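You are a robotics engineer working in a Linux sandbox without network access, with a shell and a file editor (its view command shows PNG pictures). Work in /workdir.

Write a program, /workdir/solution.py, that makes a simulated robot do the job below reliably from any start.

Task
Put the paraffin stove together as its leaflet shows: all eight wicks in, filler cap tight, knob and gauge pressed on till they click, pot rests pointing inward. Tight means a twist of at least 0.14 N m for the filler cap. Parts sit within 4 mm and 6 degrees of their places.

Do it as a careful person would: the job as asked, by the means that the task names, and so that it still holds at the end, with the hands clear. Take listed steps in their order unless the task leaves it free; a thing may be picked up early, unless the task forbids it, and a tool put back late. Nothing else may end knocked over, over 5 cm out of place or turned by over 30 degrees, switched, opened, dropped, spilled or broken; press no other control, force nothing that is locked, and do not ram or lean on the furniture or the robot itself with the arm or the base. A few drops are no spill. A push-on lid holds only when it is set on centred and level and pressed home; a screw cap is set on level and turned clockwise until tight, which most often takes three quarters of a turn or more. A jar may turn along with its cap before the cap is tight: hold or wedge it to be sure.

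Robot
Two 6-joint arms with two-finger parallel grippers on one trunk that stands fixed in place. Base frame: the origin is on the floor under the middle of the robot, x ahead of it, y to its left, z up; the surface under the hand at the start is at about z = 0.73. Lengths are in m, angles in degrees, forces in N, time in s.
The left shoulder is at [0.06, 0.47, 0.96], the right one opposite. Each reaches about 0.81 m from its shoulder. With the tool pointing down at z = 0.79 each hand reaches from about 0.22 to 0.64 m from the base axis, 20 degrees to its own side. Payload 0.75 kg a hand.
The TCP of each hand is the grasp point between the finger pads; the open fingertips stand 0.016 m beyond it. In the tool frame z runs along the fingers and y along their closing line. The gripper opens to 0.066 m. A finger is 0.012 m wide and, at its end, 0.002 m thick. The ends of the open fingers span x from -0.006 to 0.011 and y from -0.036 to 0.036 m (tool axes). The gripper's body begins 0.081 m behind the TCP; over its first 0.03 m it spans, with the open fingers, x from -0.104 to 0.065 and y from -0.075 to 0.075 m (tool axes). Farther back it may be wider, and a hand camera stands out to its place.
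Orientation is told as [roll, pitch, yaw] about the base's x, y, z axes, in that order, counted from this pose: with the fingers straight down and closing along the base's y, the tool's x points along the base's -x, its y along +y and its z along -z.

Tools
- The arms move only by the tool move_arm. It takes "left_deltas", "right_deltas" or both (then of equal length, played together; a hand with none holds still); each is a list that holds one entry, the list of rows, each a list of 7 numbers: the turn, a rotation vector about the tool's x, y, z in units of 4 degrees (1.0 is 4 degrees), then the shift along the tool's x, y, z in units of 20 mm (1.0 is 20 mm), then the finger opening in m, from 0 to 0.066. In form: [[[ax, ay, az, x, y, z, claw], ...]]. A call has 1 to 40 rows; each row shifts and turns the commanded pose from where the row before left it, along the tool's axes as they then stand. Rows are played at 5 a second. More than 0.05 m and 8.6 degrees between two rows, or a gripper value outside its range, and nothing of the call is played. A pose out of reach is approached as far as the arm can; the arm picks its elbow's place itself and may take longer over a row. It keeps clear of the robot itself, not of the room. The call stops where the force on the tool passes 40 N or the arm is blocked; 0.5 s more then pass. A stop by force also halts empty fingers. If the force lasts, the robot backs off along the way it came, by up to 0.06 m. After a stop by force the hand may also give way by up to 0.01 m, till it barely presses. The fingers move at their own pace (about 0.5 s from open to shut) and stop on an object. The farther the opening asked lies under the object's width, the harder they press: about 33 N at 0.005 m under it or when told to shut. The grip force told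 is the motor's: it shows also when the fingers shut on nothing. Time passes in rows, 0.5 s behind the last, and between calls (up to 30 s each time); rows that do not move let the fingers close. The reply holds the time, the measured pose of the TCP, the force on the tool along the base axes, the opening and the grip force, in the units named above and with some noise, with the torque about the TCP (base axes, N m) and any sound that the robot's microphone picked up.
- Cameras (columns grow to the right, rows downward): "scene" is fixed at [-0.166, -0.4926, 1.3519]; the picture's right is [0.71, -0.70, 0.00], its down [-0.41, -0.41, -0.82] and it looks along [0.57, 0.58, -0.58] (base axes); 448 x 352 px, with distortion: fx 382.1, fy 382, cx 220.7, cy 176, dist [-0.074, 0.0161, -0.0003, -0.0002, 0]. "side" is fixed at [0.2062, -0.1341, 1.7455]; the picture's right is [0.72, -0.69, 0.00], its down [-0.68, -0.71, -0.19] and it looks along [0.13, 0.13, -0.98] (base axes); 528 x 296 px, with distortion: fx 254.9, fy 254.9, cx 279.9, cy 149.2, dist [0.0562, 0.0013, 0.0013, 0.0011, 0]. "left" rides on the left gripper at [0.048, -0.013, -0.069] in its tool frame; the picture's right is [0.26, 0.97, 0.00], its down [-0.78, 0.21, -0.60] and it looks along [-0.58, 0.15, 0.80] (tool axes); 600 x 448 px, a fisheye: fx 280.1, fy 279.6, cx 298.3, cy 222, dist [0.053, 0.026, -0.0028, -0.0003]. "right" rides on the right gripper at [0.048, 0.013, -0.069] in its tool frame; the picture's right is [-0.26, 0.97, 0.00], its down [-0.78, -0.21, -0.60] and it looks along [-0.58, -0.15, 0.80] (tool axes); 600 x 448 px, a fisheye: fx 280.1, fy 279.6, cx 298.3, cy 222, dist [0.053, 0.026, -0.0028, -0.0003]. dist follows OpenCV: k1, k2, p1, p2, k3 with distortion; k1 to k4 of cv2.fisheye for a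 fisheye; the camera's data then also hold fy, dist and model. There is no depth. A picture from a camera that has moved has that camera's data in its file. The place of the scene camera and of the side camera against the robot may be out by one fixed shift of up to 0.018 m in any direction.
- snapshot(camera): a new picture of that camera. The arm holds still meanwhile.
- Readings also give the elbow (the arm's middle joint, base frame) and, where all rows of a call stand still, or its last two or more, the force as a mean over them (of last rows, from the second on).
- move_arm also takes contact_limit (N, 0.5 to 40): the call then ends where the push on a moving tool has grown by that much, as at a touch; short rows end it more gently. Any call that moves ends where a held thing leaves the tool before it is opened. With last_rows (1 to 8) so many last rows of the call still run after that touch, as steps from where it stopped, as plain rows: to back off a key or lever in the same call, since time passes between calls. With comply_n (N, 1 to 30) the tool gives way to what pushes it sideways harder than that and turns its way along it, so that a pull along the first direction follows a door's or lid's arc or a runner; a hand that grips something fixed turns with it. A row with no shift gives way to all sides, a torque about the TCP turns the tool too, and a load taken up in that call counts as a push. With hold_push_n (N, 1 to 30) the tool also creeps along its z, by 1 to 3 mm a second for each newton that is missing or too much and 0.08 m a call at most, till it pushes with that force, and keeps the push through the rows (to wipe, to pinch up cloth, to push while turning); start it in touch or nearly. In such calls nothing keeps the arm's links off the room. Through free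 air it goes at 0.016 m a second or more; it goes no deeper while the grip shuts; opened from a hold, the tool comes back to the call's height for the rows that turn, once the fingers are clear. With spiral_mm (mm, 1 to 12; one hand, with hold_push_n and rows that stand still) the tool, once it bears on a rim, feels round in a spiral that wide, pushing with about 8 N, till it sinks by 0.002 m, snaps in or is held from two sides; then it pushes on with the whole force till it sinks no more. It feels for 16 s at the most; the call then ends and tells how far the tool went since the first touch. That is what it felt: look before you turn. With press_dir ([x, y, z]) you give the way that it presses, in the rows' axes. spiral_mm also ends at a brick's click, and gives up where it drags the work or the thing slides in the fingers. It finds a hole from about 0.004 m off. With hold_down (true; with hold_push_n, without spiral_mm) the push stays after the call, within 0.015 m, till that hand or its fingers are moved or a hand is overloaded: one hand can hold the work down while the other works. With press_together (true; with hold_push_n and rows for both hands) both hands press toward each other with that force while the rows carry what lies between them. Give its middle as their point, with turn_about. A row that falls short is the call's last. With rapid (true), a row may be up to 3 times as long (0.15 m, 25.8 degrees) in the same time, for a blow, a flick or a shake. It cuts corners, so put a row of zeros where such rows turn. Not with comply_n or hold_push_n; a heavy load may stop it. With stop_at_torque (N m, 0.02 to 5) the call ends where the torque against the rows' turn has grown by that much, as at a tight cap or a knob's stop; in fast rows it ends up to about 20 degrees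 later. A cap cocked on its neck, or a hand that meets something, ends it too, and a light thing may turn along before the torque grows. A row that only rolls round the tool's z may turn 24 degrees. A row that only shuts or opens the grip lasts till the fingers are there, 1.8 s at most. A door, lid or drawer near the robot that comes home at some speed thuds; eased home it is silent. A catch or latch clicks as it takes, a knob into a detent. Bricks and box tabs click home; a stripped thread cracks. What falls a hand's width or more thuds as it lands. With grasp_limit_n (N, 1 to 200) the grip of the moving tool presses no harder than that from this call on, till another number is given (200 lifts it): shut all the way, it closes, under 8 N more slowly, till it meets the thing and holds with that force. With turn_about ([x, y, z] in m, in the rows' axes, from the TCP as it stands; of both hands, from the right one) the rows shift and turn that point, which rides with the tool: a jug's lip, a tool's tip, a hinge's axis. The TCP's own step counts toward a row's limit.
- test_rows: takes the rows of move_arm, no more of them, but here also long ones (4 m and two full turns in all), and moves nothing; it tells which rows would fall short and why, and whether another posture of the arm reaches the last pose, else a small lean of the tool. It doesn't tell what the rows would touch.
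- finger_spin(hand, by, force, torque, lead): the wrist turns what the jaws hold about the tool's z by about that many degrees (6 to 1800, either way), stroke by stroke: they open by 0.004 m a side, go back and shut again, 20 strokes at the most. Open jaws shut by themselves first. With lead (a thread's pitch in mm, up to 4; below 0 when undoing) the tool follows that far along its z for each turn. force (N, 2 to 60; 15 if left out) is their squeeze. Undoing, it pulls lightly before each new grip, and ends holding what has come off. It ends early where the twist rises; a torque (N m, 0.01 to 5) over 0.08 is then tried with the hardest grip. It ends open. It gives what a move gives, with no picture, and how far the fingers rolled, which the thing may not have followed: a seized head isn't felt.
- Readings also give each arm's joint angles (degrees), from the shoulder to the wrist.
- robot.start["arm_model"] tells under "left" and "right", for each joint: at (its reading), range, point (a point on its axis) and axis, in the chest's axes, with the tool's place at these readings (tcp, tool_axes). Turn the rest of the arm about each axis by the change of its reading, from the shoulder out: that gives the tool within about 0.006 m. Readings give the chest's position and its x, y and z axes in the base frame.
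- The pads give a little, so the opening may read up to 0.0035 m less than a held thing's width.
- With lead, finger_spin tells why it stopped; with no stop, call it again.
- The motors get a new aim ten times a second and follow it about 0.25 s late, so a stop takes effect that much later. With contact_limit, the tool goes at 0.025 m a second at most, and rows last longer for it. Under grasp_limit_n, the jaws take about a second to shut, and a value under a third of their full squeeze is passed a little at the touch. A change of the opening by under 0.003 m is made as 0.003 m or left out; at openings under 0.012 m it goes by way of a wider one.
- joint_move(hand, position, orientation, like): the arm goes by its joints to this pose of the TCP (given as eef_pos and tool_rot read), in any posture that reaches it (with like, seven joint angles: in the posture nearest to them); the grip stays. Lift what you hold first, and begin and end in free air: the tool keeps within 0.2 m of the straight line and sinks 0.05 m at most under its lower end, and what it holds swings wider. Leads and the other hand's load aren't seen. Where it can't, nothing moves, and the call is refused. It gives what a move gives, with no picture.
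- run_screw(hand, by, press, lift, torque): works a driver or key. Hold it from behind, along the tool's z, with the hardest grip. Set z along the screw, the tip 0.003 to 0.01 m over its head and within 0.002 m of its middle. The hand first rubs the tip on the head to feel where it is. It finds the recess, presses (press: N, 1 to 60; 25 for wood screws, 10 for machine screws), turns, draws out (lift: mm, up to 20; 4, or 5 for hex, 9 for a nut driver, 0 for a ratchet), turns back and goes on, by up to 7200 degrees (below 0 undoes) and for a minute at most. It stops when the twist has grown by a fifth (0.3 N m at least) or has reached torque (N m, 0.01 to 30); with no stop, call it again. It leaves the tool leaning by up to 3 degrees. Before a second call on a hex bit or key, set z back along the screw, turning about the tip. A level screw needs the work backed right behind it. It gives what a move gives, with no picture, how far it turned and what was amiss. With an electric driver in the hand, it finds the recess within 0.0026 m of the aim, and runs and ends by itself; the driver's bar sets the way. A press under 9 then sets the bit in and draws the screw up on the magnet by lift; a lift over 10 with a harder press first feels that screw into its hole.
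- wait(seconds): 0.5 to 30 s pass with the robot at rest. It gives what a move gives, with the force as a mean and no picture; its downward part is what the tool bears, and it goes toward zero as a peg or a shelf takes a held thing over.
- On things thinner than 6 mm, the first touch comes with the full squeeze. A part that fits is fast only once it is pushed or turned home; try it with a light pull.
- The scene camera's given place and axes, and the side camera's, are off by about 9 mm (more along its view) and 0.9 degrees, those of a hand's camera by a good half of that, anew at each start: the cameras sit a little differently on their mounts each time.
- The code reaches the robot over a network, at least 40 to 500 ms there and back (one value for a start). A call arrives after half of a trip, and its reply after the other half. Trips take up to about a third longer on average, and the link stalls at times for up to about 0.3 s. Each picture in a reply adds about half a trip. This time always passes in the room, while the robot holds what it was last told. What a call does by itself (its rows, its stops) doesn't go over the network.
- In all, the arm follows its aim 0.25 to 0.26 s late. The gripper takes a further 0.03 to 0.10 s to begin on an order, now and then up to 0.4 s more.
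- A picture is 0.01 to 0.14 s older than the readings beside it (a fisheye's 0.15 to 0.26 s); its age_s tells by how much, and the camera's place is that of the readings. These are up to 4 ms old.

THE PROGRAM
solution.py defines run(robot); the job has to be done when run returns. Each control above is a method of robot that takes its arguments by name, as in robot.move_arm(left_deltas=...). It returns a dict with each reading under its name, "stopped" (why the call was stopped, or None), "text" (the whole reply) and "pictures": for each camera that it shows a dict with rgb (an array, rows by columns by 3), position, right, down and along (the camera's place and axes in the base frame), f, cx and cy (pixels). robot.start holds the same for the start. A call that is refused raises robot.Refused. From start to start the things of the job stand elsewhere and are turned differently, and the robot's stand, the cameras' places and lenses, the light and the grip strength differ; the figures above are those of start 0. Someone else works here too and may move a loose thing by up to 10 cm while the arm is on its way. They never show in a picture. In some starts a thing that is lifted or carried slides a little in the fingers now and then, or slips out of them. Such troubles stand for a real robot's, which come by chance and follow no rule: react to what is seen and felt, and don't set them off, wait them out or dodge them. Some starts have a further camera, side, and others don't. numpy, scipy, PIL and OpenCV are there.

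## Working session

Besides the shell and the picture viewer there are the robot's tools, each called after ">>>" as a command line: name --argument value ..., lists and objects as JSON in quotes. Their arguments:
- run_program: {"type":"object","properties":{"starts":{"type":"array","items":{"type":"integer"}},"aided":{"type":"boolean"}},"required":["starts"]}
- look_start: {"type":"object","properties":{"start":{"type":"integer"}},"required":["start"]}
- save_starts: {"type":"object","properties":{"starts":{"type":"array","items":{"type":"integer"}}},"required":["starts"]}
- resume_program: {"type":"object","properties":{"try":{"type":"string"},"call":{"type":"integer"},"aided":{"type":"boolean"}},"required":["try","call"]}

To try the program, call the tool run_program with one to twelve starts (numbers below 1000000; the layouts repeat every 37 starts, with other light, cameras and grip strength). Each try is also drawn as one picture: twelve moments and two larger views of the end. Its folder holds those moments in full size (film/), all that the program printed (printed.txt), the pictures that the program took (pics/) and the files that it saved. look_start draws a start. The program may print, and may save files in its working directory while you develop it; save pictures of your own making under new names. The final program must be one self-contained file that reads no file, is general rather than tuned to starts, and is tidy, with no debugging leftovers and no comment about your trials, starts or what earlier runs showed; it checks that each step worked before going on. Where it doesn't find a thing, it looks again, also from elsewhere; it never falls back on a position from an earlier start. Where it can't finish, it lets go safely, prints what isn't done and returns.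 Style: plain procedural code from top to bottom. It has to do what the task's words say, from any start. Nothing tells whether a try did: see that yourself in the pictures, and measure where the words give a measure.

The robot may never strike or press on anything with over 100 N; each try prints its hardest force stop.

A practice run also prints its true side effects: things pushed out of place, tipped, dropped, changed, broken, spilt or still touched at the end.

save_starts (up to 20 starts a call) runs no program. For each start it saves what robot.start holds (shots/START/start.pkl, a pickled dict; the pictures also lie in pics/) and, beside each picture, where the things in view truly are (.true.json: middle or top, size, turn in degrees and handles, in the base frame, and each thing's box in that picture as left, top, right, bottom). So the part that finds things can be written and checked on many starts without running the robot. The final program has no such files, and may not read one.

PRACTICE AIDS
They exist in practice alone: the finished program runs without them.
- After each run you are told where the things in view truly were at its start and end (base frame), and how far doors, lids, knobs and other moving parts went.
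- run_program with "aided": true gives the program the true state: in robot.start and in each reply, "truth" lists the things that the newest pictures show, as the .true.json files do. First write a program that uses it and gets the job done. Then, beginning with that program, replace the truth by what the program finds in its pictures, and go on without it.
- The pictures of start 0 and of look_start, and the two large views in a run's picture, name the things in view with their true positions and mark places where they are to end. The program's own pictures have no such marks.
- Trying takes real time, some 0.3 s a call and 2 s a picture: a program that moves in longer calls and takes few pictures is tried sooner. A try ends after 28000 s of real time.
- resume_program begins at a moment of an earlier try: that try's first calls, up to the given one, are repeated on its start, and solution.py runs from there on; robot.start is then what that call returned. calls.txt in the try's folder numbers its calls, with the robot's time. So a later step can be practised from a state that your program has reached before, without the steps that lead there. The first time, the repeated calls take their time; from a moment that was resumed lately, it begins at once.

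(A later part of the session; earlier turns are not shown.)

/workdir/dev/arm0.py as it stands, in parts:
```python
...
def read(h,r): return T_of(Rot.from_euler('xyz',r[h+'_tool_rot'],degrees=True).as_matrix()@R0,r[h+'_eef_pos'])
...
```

View /workdir/v/a.png

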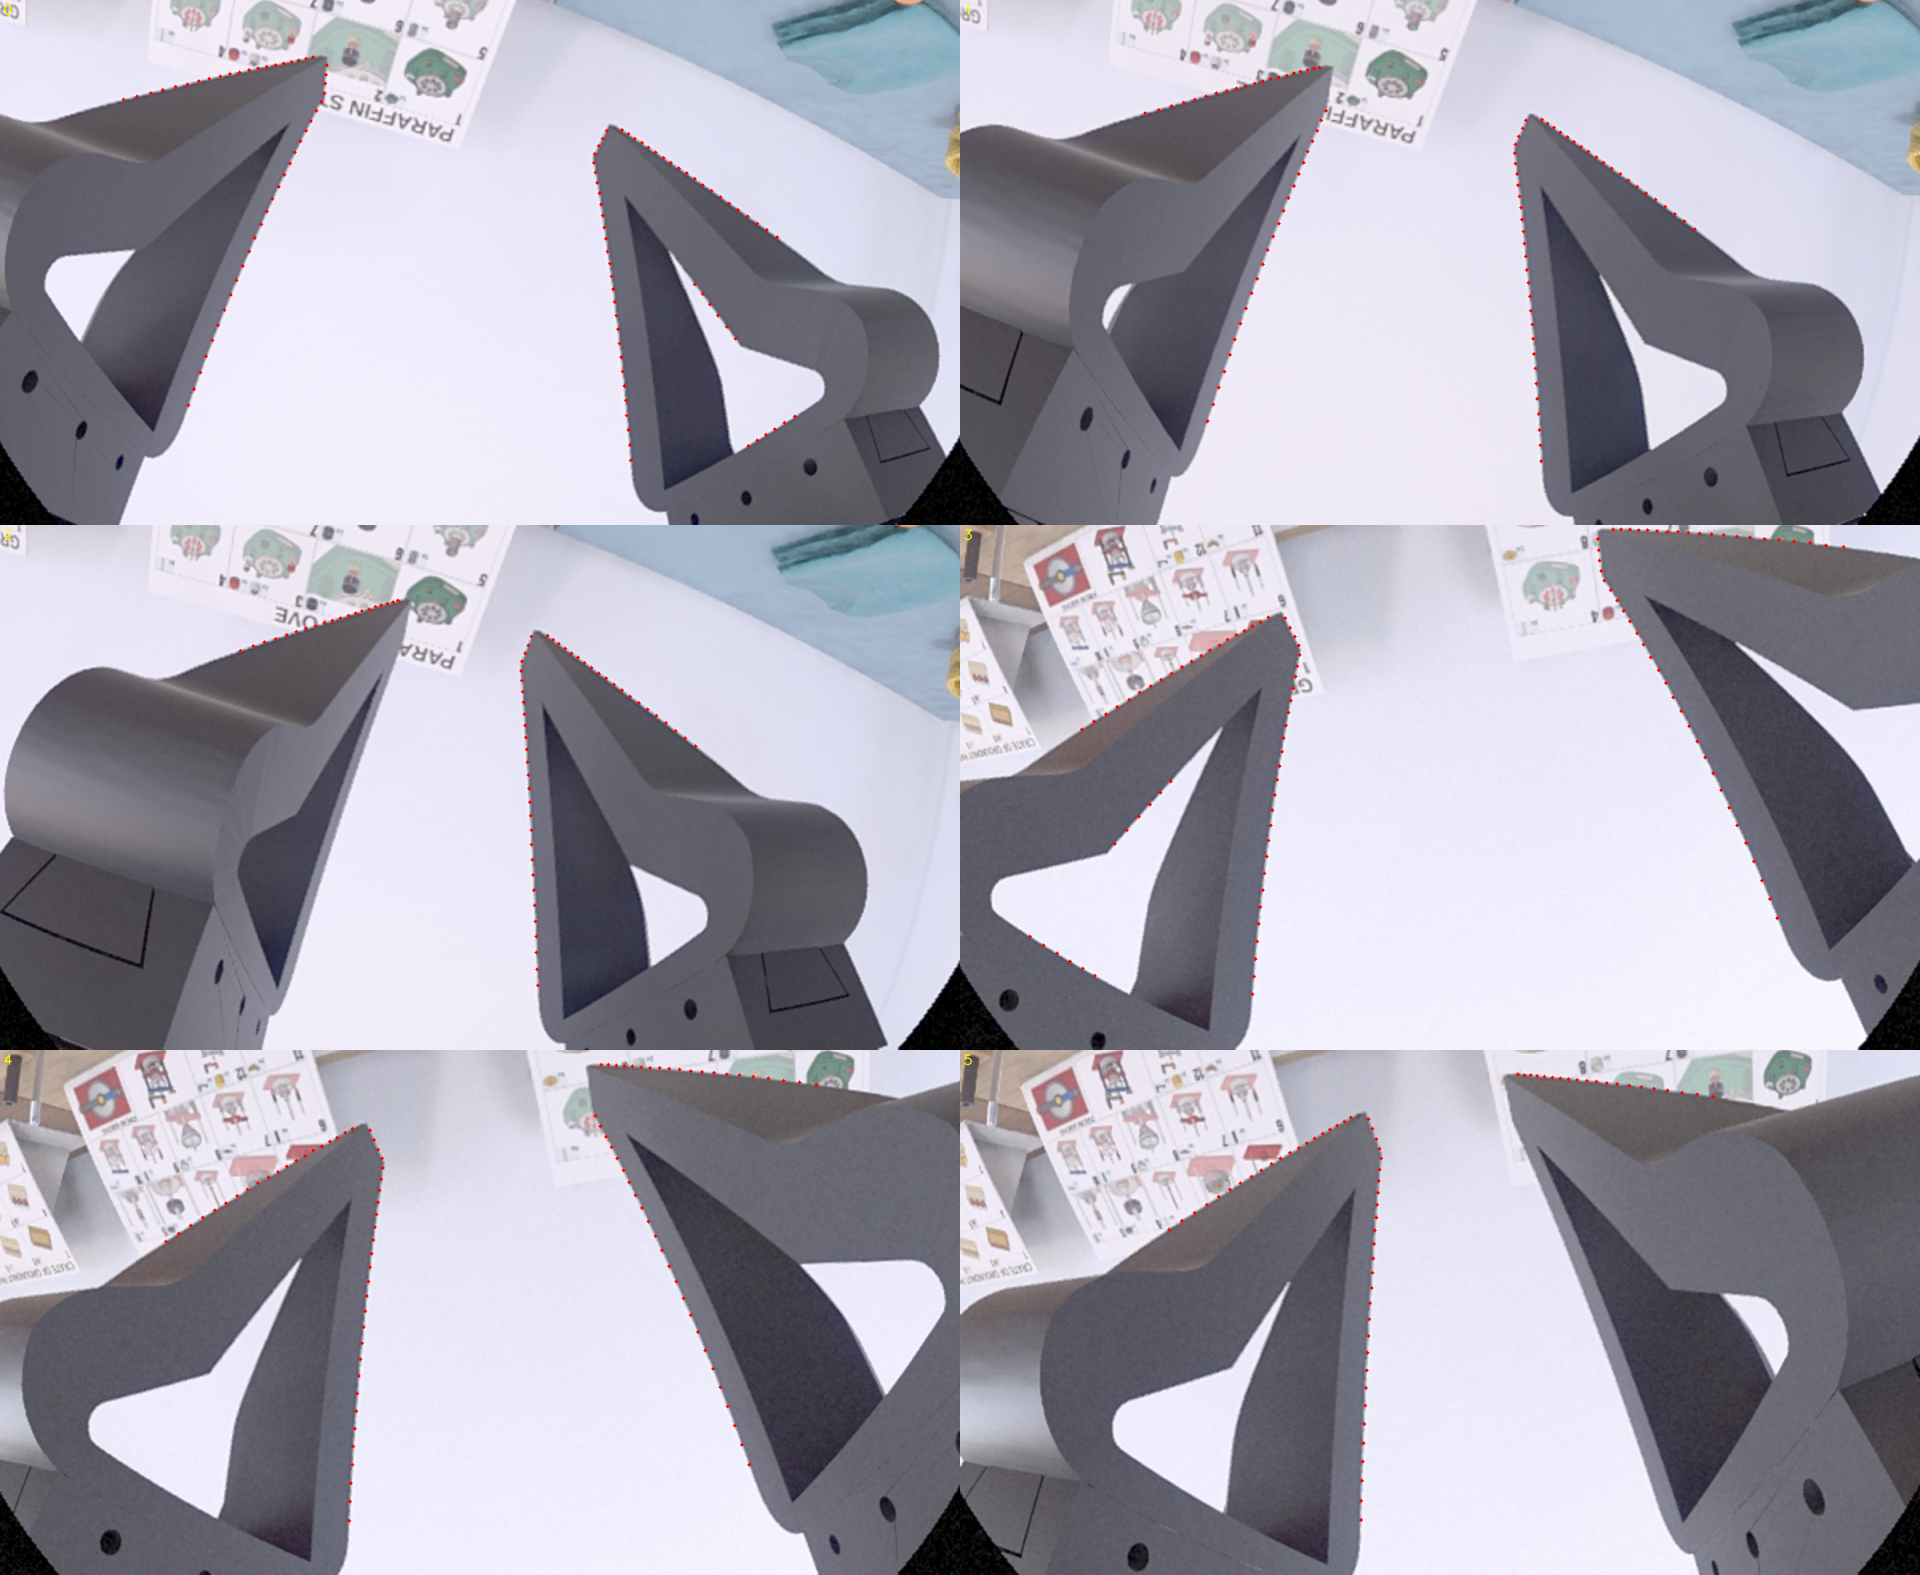

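```bash
cd /workdir; mkdir -p src; cat > src/10_base.py <<'E'
"""Puts the paraffin stove together with two arms, guided by the hand cameras."""
from types import SimpleNamespace as Record

import cv2
import numpy as np
from scipy import ndimage
from scipy.optimize import least_squares
from scipy.spatial.transform import Rotation

# Lengths are in m and angles in degrees. A pose is a 4 x 4 matrix.
TABLE = 0.73
HANDS = ("left", "right")
SIDE = {"left": -1, "right": 1}
SHOULDER = {"left": np.array([0.06, 0.47, 0.96]), "right": np.array([0.06, -0.47, 0.96])}
DOWN = np.diag([-1.0, 1.0, -1.0])
FLANGE = np.array([[0.0, 0, 1], [0, 1, 0], [-1, 0, 0]])
JOINT_LOW = np.array([-170, -95, 14, -165, 12, -168])
JOINT_HIGH = np.array([170, 68, 170, 165, 121, 168])
OPEN = 0.066

arms = {}
world = Record()


class Trouble(Exception):
    """A step did not work out; its caller may try again."""


# ---------------------------------------------------------------- geometry

def turn(axis, angle):
    c, s = np.cos(np.radians(angle)), np.sin(np.radians(angle))
    if axis == "x":
        return np.array([[1, 0, 0], [0, c, -s], [0, s, c]])
    if axis == "y":
        return np.array([[c, 0, s], [0, 1, 0], [-s, 0, c]])
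    return np.array([[c, -s, 0], [s, c, 0], [0, 0, 1]])


def pose(rotation=np.eye(3), place=(0, 0, 0)):
    result = np.eye(4)
    result[:3, :3], result[:3, 3] = rotation, place
    return result


def inverse(frame):
    return pose(frame[:3, :3].T, -frame[:3, :3].T @ frame[:3, 3])


def apply(frame, points):
    return np.asarray(points) @ frame[:3, :3].T + frame[:3, 3]


def shifted(frame, x=0.0, y=0.0, z=0.0):
    return pose(place=(x, y, z)) @ frame


def from_vector(vector):
    """The pose for a rotation vector in degrees followed by a shift."""
    return pose(Rotation.from_rotvec(vector[:3], degrees=True).as_matrix(), vector[3:])


def to_vector(frame):
    return np.r_[Rotation.from_matrix(frame[:3, :3]).as_rotvec(degrees=True), frame[:3, 3]]


def length(vector):
    return np.linalg.norm(vector, axis=-1)


def unit(vector):
    return vector / (length(vector)[..., None] + 1e-12)


def heading(vector):
    return np.degrees(np.arctan2(vector[1], vector[0]))


def wrap(angle, period=360):
    return (angle + period / 2) % period - period / 2


def leaning(bearing, lean, roll=0.0):
    """Tool axes with the fingers tipped from straight down toward a bearing."""
    return turn("z", bearing) @ turn("y", -lean) @ DOWN @ turn("z", roll)


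# ---------------------------------------------------------------- the arms

def linkage(hand, joints):
    """The tool's pose, and a point and the axis of each joint."""
    side, shoulder = SIDE[hand], SHOULDER[hand]
    upper = turn("z", side * joints[0]) @ turn("y", joints[1])
    elbow = shoulder + upper @ [0.06, 0, 0.3]
    lower = upper @ turn("y", joints[2] - 90)
    wrist = elbow + 0.3 * lower[:, 0]
    bent = lower @ turn("x", side * joints[3]) @ turn("y", joints[4])
    tool = pose(bent @ turn("x", side * joints[5]) @ FLANGE, wrist + 0.2 * bent[:, 0])
    axes = [[0, 0, side], upper[:, 1], upper[:, 1], side * lower[:, 0], bent[:, 1], side * bent[:, 0]]
    return tool, np.array([shoulder, shoulder, elbow, wrist, wrist, wrist]), np.array(axes)


def solve_joints(hand, tool):
    """The elbow-up joint angles for a tool pose, or None where the arm is too short."""
    side = SIDE[hand]
    wrist = tool[:3, 3] - 0.2 * tool[:3, 2] - SHOULDER[hand]
    upper, lower, span = np.hypot(0.06, 0.3), 0.3, length(wrist)
    if not 0.05 < span < upper + lower:
        return None
    rise = np.arcsin(wrist[2] / span)
    up = np.degrees(rise + np.arccos((upper ** 2 + span ** 2 - lower ** 2) / (2 * upper * span)))
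    fore = np.degrees(rise - np.arccos((lower ** 2 + span ** 2 - upper ** 2) / (2 * lower * span)))
    lift = 90 - up - np.degrees(np.arctan(0.2))
    rest = (turn("z", heading(wrist)) @ turn("y", -fore)).T @ tool[:3, :3] @ FLANGE.T
    swing, bend, roll = np.degrees([np.arctan2(rest[1, 0], -rest[2, 0]), np.arccos(np.clip(rest[0, 0], -1, 1)),
                                    np.arctan2(rest[0, 1], rest[0, 2])])
    return np.array([side * heading(wrist), lift, 90 - lift - fore, side * swing, bend, side * roll])


def true_tool(hand, joints):
    """Where the tool really is at these readings of the joints."""
    arm = arms[hand]
    return shifted(linkage(hand, joints + arm.offset)[0], *arm.shift)


def tool_now(hand):
    return true_tool(hand, arms[hand].joints)


def joints_for(hand, tool):
    """The readings at which the tool really is at this pose, or None where it is out of reach."""
    arm = arms[hand]
    joints = solve_joints(hand, shifted(tool, *-arm.shift))
    if joints is None:
        return None
    joints = joints - arm.offset
    return joints if np.all((JOINT_LOW < joints) & (joints < JOINT_HIGH)) else None


def take_readings(reply):
    for hand, arm in arms.items():
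        axes = Rotation.from_euler("xyz", reply[hand + "_tool_rot"], degrees=True).as_matrix() @ DOWN
        arm.joints = solve_joints(hand, pose(axes, reply[hand + "_eef_pos"]))
        arm.width = reply[hand + "_grip_width"]
        arm.force = np.array(reply[hand + "_wrist_force"])


def set_up_arms(robot):
    world.robot = robot
    for hand in HANDS:
        side = SIDE[hand]
        axes = np.array([[-0.256 * side, 0.9667, 0], [-0.776, -0.2056 * side, -0.5963], [-0.5764, -0.1526 * side, 0.8027]])
        mount = pose(Rotation.from_matrix(axes.T).as_matrix(), [0.048, 0.013 * side, -0.069])
        arms[hand] = Record(offset=np.zeros(6), shift=np.zeros(3), stated_mount=mount, mount=mount, grip=OPEN, load=None,
                            lag=np.array([[-0.13, -1.6, -0.35, -0.12, -0.2, -0.15], [0.15, 0.5, 0.4, 0.1, 0.15, 0.15]]))
    take_readings(robot.start)
    for arm in arms.values():
        arm.aim = arm.joints


def send(hand, aims, grip=None, **options):
    """Plays a list of commanded joint angles, one row each, and returns the last reply."""
    arm = arms[hand]
    arm.grip = arm.grip if grip is None else float(np.clip(grip, 0, OPEN))
    frames = [linkage(hand, joints)[0] for joints in [arm.aim, *aims]]
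    rows = [(to_vector(inverse(a) @ b) / [4, 4, 4, 0.02, 0.02, 0.02]).tolist() + [arm.grip]
            for a, b in zip(frames, frames[1:])]
    arm.aim = aims[-1]
    for first in range(0, len(rows), 40):
        reply = world.robot.move_arm(**{hand + "_deltas": [rows[first:first + 40]]}, **options)
        take_readings(reply)
        if reply["stopped"]:
            arm.aim = arm.joints
            break
    return reply


def in_rows(hand, start, corners, step=0.035, angle=7.0):
    """Cuts a path of joint angles into steps that fit into a row."""
    aims = []
    for end in corners:
        frames = [linkage(hand, start + (end - start) * share)[0] for share in np.linspace(0, 1, 6)]
        moves = np.array([to_vector(inverse(a) @ b) for a, b in zip(frames, frames[1:])])
        count = int(np.ceil(5 * max(length(moves[:, :3]).max() / angle, length(moves[:, 3:]).max() / step, 0.1)))
        aims += [start + (end - start) * k / count for k in range(1, count + 1)]
        start = end
    return aims


def joint_lags(hand, joints):
    """How far each joint stays behind its command when it turns backward and forward."""
    reach = length(linkage(hand, joints)[1][3, :2] - SHOULDER[hand][:2])
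    return arms[hand].lag + np.outer([-5.0, -2.5], [0, reach - 0.48, 0, 0, 0, 0])


def follow(hand, corners, step=0.035, grip=None, free=True, **options):
    """Moves through these joint angles, leading each joint by its friction; free moves refine that lead."""
    arm = arms[hand]
    path = in_rows(hand, arm.joints, corners, step)
    aims, way = [], np.zeros(6)
    for before, joints in zip([arm.joints] + path, path):
        change = joints - before
        way = np.where(np.abs(change) * len(path) > [0.02, 0.06, 0.05, 0.1, 0.1, 0.3], np.sign(change), way)
        back, forth = joint_lags(hand, joints)
        aims.append(joints + (forth + back) / 2 + way * (forth - back) / 2)
    if free:
        aims += [aims[-1] + [0, 0, 0, 0, 0, 1.6], aims[-1]]
    reply = send(hand, in_rows(hand, arm.aim, aims, 0.048, 8.4), grip, **options)
    if free and reply["stopped"]:
        raise Trouble("the %s arm was stopped: %s" % (hand, reply["stopped"]))
    if free:
        miss = np.clip(path[-1] - arm.joints, -0.4, 0.4)
        arm.lag += 0.4 * miss * [way < 0, way > 0]
    return reply


def set_grip(hand, opening, **options):
    return send(hand, [arms[hand].aim] * 3, opening, **options)

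E
cat > src/20_camera.py <<'E'

# ---------------------------------------------------------------- pictures

def project(lens, points):
    """Pixels of points given in the camera's frame."""
    radius = length(points[..., :2]) + 1e-12
    angle = np.arctan2(radius, points[..., 2])
    scale = angle * np.polyval([*lens.dist[::-1], 1], angle ** 2) / radius
    return lens.centre + lens.focal * points[..., :2] * scale[..., None]


def sight_lines(lens, pixels):
    """Unit directions of pixels in the camera's frame."""
    plane = (np.asarray(pixels, float) - lens.centre) / lens.focal
    angles = np.linspace(0, 1.6, 400)
    angle = np.interp(length(plane), angles * np.polyval([*lens.dist[::-1], 1], angles ** 2), angles)
    return np.concatenate([unit(plane) * np.sin(angle)[..., None], np.cos(angle)[..., None]], -1)


def pixels_of(view, points):
    return project(view, apply(inverse(view.camera), points))


def as_view(hand, picture):
    """A hand camera's picture with its lens and the readings that belong to it."""
    arm = arms[hand]
    axes = Rotation.from_matrix(np.array([picture["right"], picture["down"], picture["along"]]).T).as_matrix()
    joints = solve_joints(hand, pose(axes, picture["position"]) @ inverse(arm.stated_mount))
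    view = Record(hand=hand, rgb=picture["rgb"], joints=joints, width=arm.width, dist=picture["dist"],
                  focal=np.array([picture["f"], picture["fy"]]), centre=np.array([picture["cx"], picture["cy"]]))
    return view


def snap(hand):
    return as_view(hand, world.robot.snapshot(camera=hand)["pictures"][hand])

E
cat > dev/collect.py <<'E'
import sys,pickle
exec(open('/workdir/src/10_base.py').read()+open('/workdir/src/20_camera.py').read())
def home(h): return pose(DOWN,[0.24,-SIDE[h]*0.40,1.08])
def view_pose(h,c,dist,roll,side,lean0):
    az=heading(c-SHOULDER[h])
    for lean in range(lean0,60,3):
        R=turn('z',az+side)@turn('y',-lean)@turn('z',-side)@DOWN@turn('z',roll)
        cam=c-dist*R@[-0.17,0,0.985]; T=pose(R,cam-R@arms[h].mount[:3,3]); q=joints_for(h,T)
        if q is not None and q[2]>25 and T[2,3]>0.95 and T[0,3]<0.56: return q
def run(robot):
    set_up_arms(robot); log=[]
    def shot(h,tag):
        r=robot.snapshot(camera=h); v=as_view(h,r['pictures'][h]); v.tag=tag; v.truth=r['truth']; log.append(v)
    T=[t for t in robot.start['truth'] if t['name']=='stove tank'][0]; c=np.array(T['centre'])*[1,1,0]+[0,0,0.83]
    follow('right',[joints_for('right',home('right'))])
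    for h in HANDS:
        s=-SIDE[h]
        follow(h,[joints_for(h,pose(leaning(0,50),[0.42,s*0.25,1.08]))]); shot(h,'fing')
        set_grip(h,0.04); shot(h,'fing'); set_grip(h,OPEN)
        for x,y,lean in ((0.50,0.32,25),(0.42,0.30,10),(0.28,0.32,0),(0.28,0.04,0),(0.40,0.04,12),(0.47,0.07,28)):
            q=joints_for(h,pose(leaning(0,lean),[x,s*y,1.02]))
            if q is None: print('no',h,x,y); continue
            follow(h,[q]); shot(h,'survey')
        for roll,side,lean in ((-120,0,6),(-50,60,20),(0,0,30),(50,-60,20),(120,0,6)):
            q=next((q for q in (view_pose(h,c,d,roll,side*k,lean) for k in (1,0.6,0.2) for d in (0.24,0.28,0.33,0.38)) if q is not None),None)
            if q is None: print('no view',h,roll); continue
            follow(h,[q]); shot(h,'tank')
        follow(h,[joints_for(h,home(h))])
    pickle.dump((robot.start['truth'],log),open('survey.pkl','wb'))
E
cat > solution.py <<'E'
import sys; sys.path.insert(0,'/workdir/dev')
from collect import run
E
cat > /tmp/t.py <<'E'
import sys; sys.path.insert(0,'/workdir/dev')
from collect import *
st=pickle.load(open('/workdir/shots/33/start.pkl','rb'))
set_up_arms(Record(start=st))
for h in HANDS:
    print(arms[h].joints, st[h+'_joint angles'], to_vector(inverse(linkage(h,arms[h].joints)[0])@pose(Rotation.from_matrix(np.array([st['pictures'][h][k] for k in ('right','down','along')]).T).as_matrix(),st['pictures'][h]['position'])@inverse(arms[h].mount)).round(5))
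    s=-SIDE[h]
    for x,y,lean in ((0.50,0.32,25),(0.42,0.30,10),(0.28,0.32,0),(0.28,0.04,0),(0.40,0.04,12),(0.47,0.07,28)): print(joints_for(h,pose(leaning(0,lean),[x,s*y,1.02])))
    print(joints_for(h,home(h)),joints_for(h,pose(leaning(0,50),[0.42,s*0.25,1.08])))
    for c in ([0.618,0.186,0.83],[0.585,-0.1,.83]):
      c=np.array(c)
      for roll,side,lean in ((-120,0,6),(-50,60,20),(0,0,30),(50,-60,20),(120,0,6)):
            q=next((q for q in (view_pose(h,c,d,roll,side*k,lean) for k in (1,0.6,0.2) for d in (0.24,0.28,0.33,0.38)) if q is not None),None)
            print(q if q is None else (q.round(),true_tool(h,q)[:3,3].round(2)))
E
python3 /tmp/t.py
```

```text
[ 3.94065162e+01  2.66910757e+00  8.46170558e+01 -7.02858220e-02
  9.34174472e+01  3.93005756e+01] [39.4, 2.7, 0.0, 84.6, 0.0, 93.5, 39.3] [-0.03337  0.02892  0.03551  0.00021  0.00083 -0.00017]
[ 22.87823725   5.83895159  93.96398829 -11.2397441   57.45274145
  27.0310695 ]
[27.59346486  1.88163438 95.95536485 -4.81614251 73.33692384 28.61896101]
[ 34.28687698 -17.01669762 115.53254293  -0.          81.48415469
  34.28687698]
[62.90444751 25.51967663 61.5917656  -0.         92.88855777 62.90444751]
[55.23956227 36.82853314 43.29352121 -9.84777729 92.92440387 54.13693409]
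[ 51.6819444   32.07898129  55.19658171 -22.35199717  75.59425432
  54.01148938]
[ 21.25050551 -31.39874108 115.14647177  -0.          96.25226932
  21.25050551] [ 46.77269875  -9.91402032 110.9237789  -46.44207219  50.37500021
  68.21585709]
(array([ 27.,  29.,  64.,  -0.,  69., 120.]), array([0.56, 0.22, 0.98]))
(array([ 40.,  46.,  37., -25.,  89.,  62.]), array([0.56, 0.16, 0.98]))
(array([25., 20., 84.,  1., 46., -2.]), array([0.55, 0.23, 0.98]))
(array([   0.,   20.,   96.,   58.,   54., -108.]), array([0.56, 0.33, 0.97]))
(array([  28.,   26.,   70.,   -1.,   59., -118.]), array([0.56, 0.2 , 0.99]))
(array([ 47.,  48.,  40.,  -0.,  60., 120.]), array([ 0.51, -0.02,  0.96]))
(array([ 61.,  54.,  33., -36.,  65.,  71.]), array([ 0.48, -0.06,  0.95]))
(array([46., 49., 37.,  1., 58., -2.]), array([ 0.53, -0.02,  0.97]))
(array([ 42.,  50.,  36.,  12.,  58., -58.]), array([ 0.54, -0.02,  0.97]))
(array([  49.,   49.,   37.,   -1.,   58., -118.]), array([ 0.51, -0.04,  0.97]))
[53.84087613 25.85058514 70.26039148 -0.17286908 84.63092038 53.75633336] [53.8, 25.9, 0.0, 70.3, -0.1, 84.6, 53.8] [-3.6110e-02  9.4500e-03  1.3276e-01 -2.0000e-05 -8.3000e-04 -2.9000e-04]
[ 22.87823725   5.83895159  93.96398829 -11.2397441   57.45274145
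  27.0310695 ]
[27.59346486  1.88163438 95.95536485 -4.81614251 73.33692384 28.61896101]
[ 34.28687698 -17.01669762 115.53254293   0.          81.48415469
  34.28687698]
[62.90444751 25.51967663 61.5917656   0.         92.88855777 62.90444751]
[55.23956227 36.82853314 43.29352121 -9.84777729 92.92440387 54.13693409]
[ 51.6819444   32.07898129  55.19658171 -22.35199717  75.59425432
  54.01148938]
[ 21.25050551 -31.39874108 115.14647177   0.          96.25226932
  21.25050551] [ 46.77269875  -9.91402032 110.9237789  -46.44207219  50.37500021
  68.21585709]
(array([  50.,   49.,   41.,   -1.,   42., -119.]), array([0.52, 0.08, 0.98]))
(array([ 42.,  50.,  42.,  22.,  42., -68.]), array([0.55, 0.05, 0.97]))
(array([48., 53., 33.,  1., 50., -2.]), array([0.53, 0.07, 0.98]))
(array([ 71.,  58.,  31., -51.,  65.,  83.]), array([0.41, 0.12, 0.96]))
(array([ 50.,  49.,  42.,  -1.,  45., 121.]), array([0.51, 0.07, 0.97]))
(array([  36.,   48.,   28.,   -0.,   89., -119.]), array([ 0.55, -0.11,  0.99]))
(array([ 15.,  27.,  85.,  52.,  51., -99.]), array([ 0.56, -0.21,  0.95]))
(array([34., 23., 79.,  1., 48., -2.]), array([ 0.53, -0.16,  0.98]))
(array([ 50.,  51.,  30., -28.,  91.,  62.]), array([ 0.51, -0.08,  0.98]))
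(array([ 35.,  46.,  32.,  -0.,  90., 120.]), array([ 0.54, -0.13,  0.99]))
```

```bash
cat > /tmp/t.py <<'E'
import sys; sys.path.insert(0,'/workdir/dev')
from collect import *
np.set_printoptions(precision=5,suppress=True,linewidth=200)
for h in HANDS:
  A=[]
  for s in range(37):
    st=pickle.load(open(f'/workdir/shots/{s}/start.pkl','rb')); p=st['pictures'][h]
    T=pose(Rotation.from_euler('xyz',st[h+'_tool_rot'],degrees=True).as_matrix()@DOWN,st[h+'_eef_pos'])
    M=inverse(T)@pose(np.array([p[k] for k in ('right','down','along')]).T,p['position']); A.append(np.r_[M[:3].T.ravel(),p['f'],p['fy'],p['cx'],p['cy']])
  print(np.mean(A,0)); print(np.std(A,0))
E
python3 /tmp/t.py
```

```text
[  0.25578   0.96674  -0.       -0.77586   0.20527  -0.59657  -0.57674   0.15259   0.80255   0.04762  -0.0126   -0.0686  280.1     279.6     298.3     222.     ]
[0.00081 0.00022 0.00109 0.00053 0.00097 0.00069 0.00078 0.00091 0.00053 0.00076 0.00036 0.00083 0.      0.      0.      0.     ]
[ -0.25614   0.96665  -0.00003  -0.77573  -0.20557  -0.59665  -0.57676  -0.15279   0.8025    0.04779   0.01258  -0.0693  280.1     279.6     298.3     222.     ]
[0.00077 0.0002  0.00092 0.00067 0.00084 0.00088 0.00082 0.00093 0.00066 0.00039 0.00041 0.00014 0.      0.      0.      0.     ]
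```

```bash
cat > /tmp/t.py <<'E'
import sys; sys.path.insert(0,'/workdir/dev')
from collect import *
np.set_printoptions(precision=2,suppress=True,linewidth=200)
def M(h,st,p):
    T=pose(Rotation.from_euler('xyz',st[h+'_tool_rot'],degrees=True).as_matrix()@DOWN,st[h+'_eef_pos'])
    return (inverse(T)@pose(np.array([p[k] for k in ('right','down','along')]).T,p['position']))[:3,3]*1000
for s in range(12):
    st=pickle.load(open(f'/workdir/shots/{s}/start.pkl','rb')); print(s,[M(h,st,st['pictures'][h]) for h in HANDS],st['pictures']['left']['position'],st['pictures']['left']['right'])
for s in (17,28,4,21,24,3):
    L=[l for l in pickle.load(open(f'/workdir/runs/008_start{s}/log.pkl','rb')) if l['kind']=='snap']
    for h in HANDS:
        A=np.array([M(h,l['rep'],l['pic']) for l in L if l['c']==h]); print(s,h,A.mean(0),A.std(0))
print(L[0]['pic']['position'],L[0]['pic']['right'])
E
python3 /tmp/t.py
```

```text
0 [array([ 48.08, -12.92, -68.97]), array([ 47.26,  12.64, -69.32])] [0.3  0.05 1.09] [-0.25  0.97  0.02]
1 [array([ 46.05, -12.18, -67.31]), array([ 47.96,  12.7 , -69.06])] [0.3  0.05 1.08] [-0.25  0.97  0.01]
2 [array([ 47.44, -12.44, -69.01]), array([ 48.16,  12.8 , -69.25])] [0.23 0.08 1.16] [-0.25  0.97  0.01]
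3 [array([ 47.48, -12.84, -68.85]), array([ 47.64,  13.42, -69.42])] [0.3  0.06 1.04] [-0.25  0.97  0.01]
4 [array([ 48.12, -12.46, -68.96]), array([ 47.8 ,  12.32, -69.17])] [0.3  0.06 1.08] [-0.25  0.97  0.02]
5 [array([ 47.38, -12.88, -69.11]), array([ 47.66,  13.04, -69.33])] [0.29 0.1  1.11] [-0.26  0.97  0.01]
6 [array([ 48.08, -12.28, -68.69]), array([ 47.58,  12.1 , -69.37])] [0.32 0.19 1.11] [-0.25  0.97  0.01]
7 [array([ 47.88, -12.68, -68.9 ]), array([ 47.68,  13.12, -69.16])] [0.3  0.07 1.04] [-0.25  0.97  0.01]
8 [array([ 47.98, -13.28, -68.7 ]), array([ 47.4 ,  13.12, -69.18])] [0.29 0.1  1.07] [-0.25  0.97  0.01]
9 [array([ 46.06, -12.21, -66.01]), array([ 47.31,  12.66, -69.53])] [0.3  0.05 1.07] [-0.26  0.97  0.01]
10 [array([ 48.17, -12.57, -68.42]), array([ 47.24,  12.48, -69.37])] [0.29 0.09 1.1 ] [-0.26  0.97  0.01]
11 [array([ 48.2 , -12.68, -68.52]), array([ 47.4 ,  12.28, -69.22])] [0.29 0.09 1.08] [-0.26  0.97  0.01]
17 left [ 47.67 -12.68 -68.87] [0.22 0.23 0.19]
17 right [ 47.84  12.94 -69.29] [0.24 0.2  0.2 ]
28 left [ 48.1  -12.49 -68.95] [0.38 0.29 0.17]
28 right [ 47.7   12.31 -69.3 ] [0.38 0.23 0.23]
4 left [ 48.04 -12.37 -69.11] [0.32 0.3  0.16]
4 right [ 47.85  12.37 -69.34] [0.29 0.23 0.17]
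21 left [ 48.01 -12.81 -68.65] [0.35 0.26 0.15]
21 right [ 47.49  12.95 -69.07] [0.26 0.36 0.16]
24 left [ 48.16 -12.58 -68.98] [0.38 0.3  0.27]
24 right [ 47.54  12.44 -69.18] [0.34 0.28 0.22]
3 left [ 47.68 -12.78 -68.79] [0.27 0.25 0.13]
3 right [ 47.68  13.01 -69.15] [0.24 0.24 0.17]
[0.32 0.22 1.05] [-0.16  0.97 -0.19]
```

```bash
cd /workdir; python3 - <<'E'
s=open('src/20_camera.py').read()
a=s.index('def as_view'); s=s[:a]+'''def as_view(hand, picture):
    """A hand camera's picture with its lens and the readings that belong to it."""
    arm = arms[hand]
    return Record(hand=hand, rgb=picture["rgb"], joints=arm.joints, width=arm.width, dist=picture["dist"],
                  focal=np.array([picture["f"], picture["fy"]]), centre=np.array([picture["cx"], picture["cy"]]))
'''
open('src/20_camera.py','w').write(s)
s=open('src/10_base.py').read().replace("stated_mount=mount, ","")
open('src/10_base.py','w').write(s)
s=open('dev/collect.py').read().replace("v.truth=r['truth'];","v.truth=r['truth']; v.pic={k:x for k,x in r['pictures'][h].items() if k!='rgb'};")
open('dev/collect.py','w').write(s)
E
```

```text
(no output)
```

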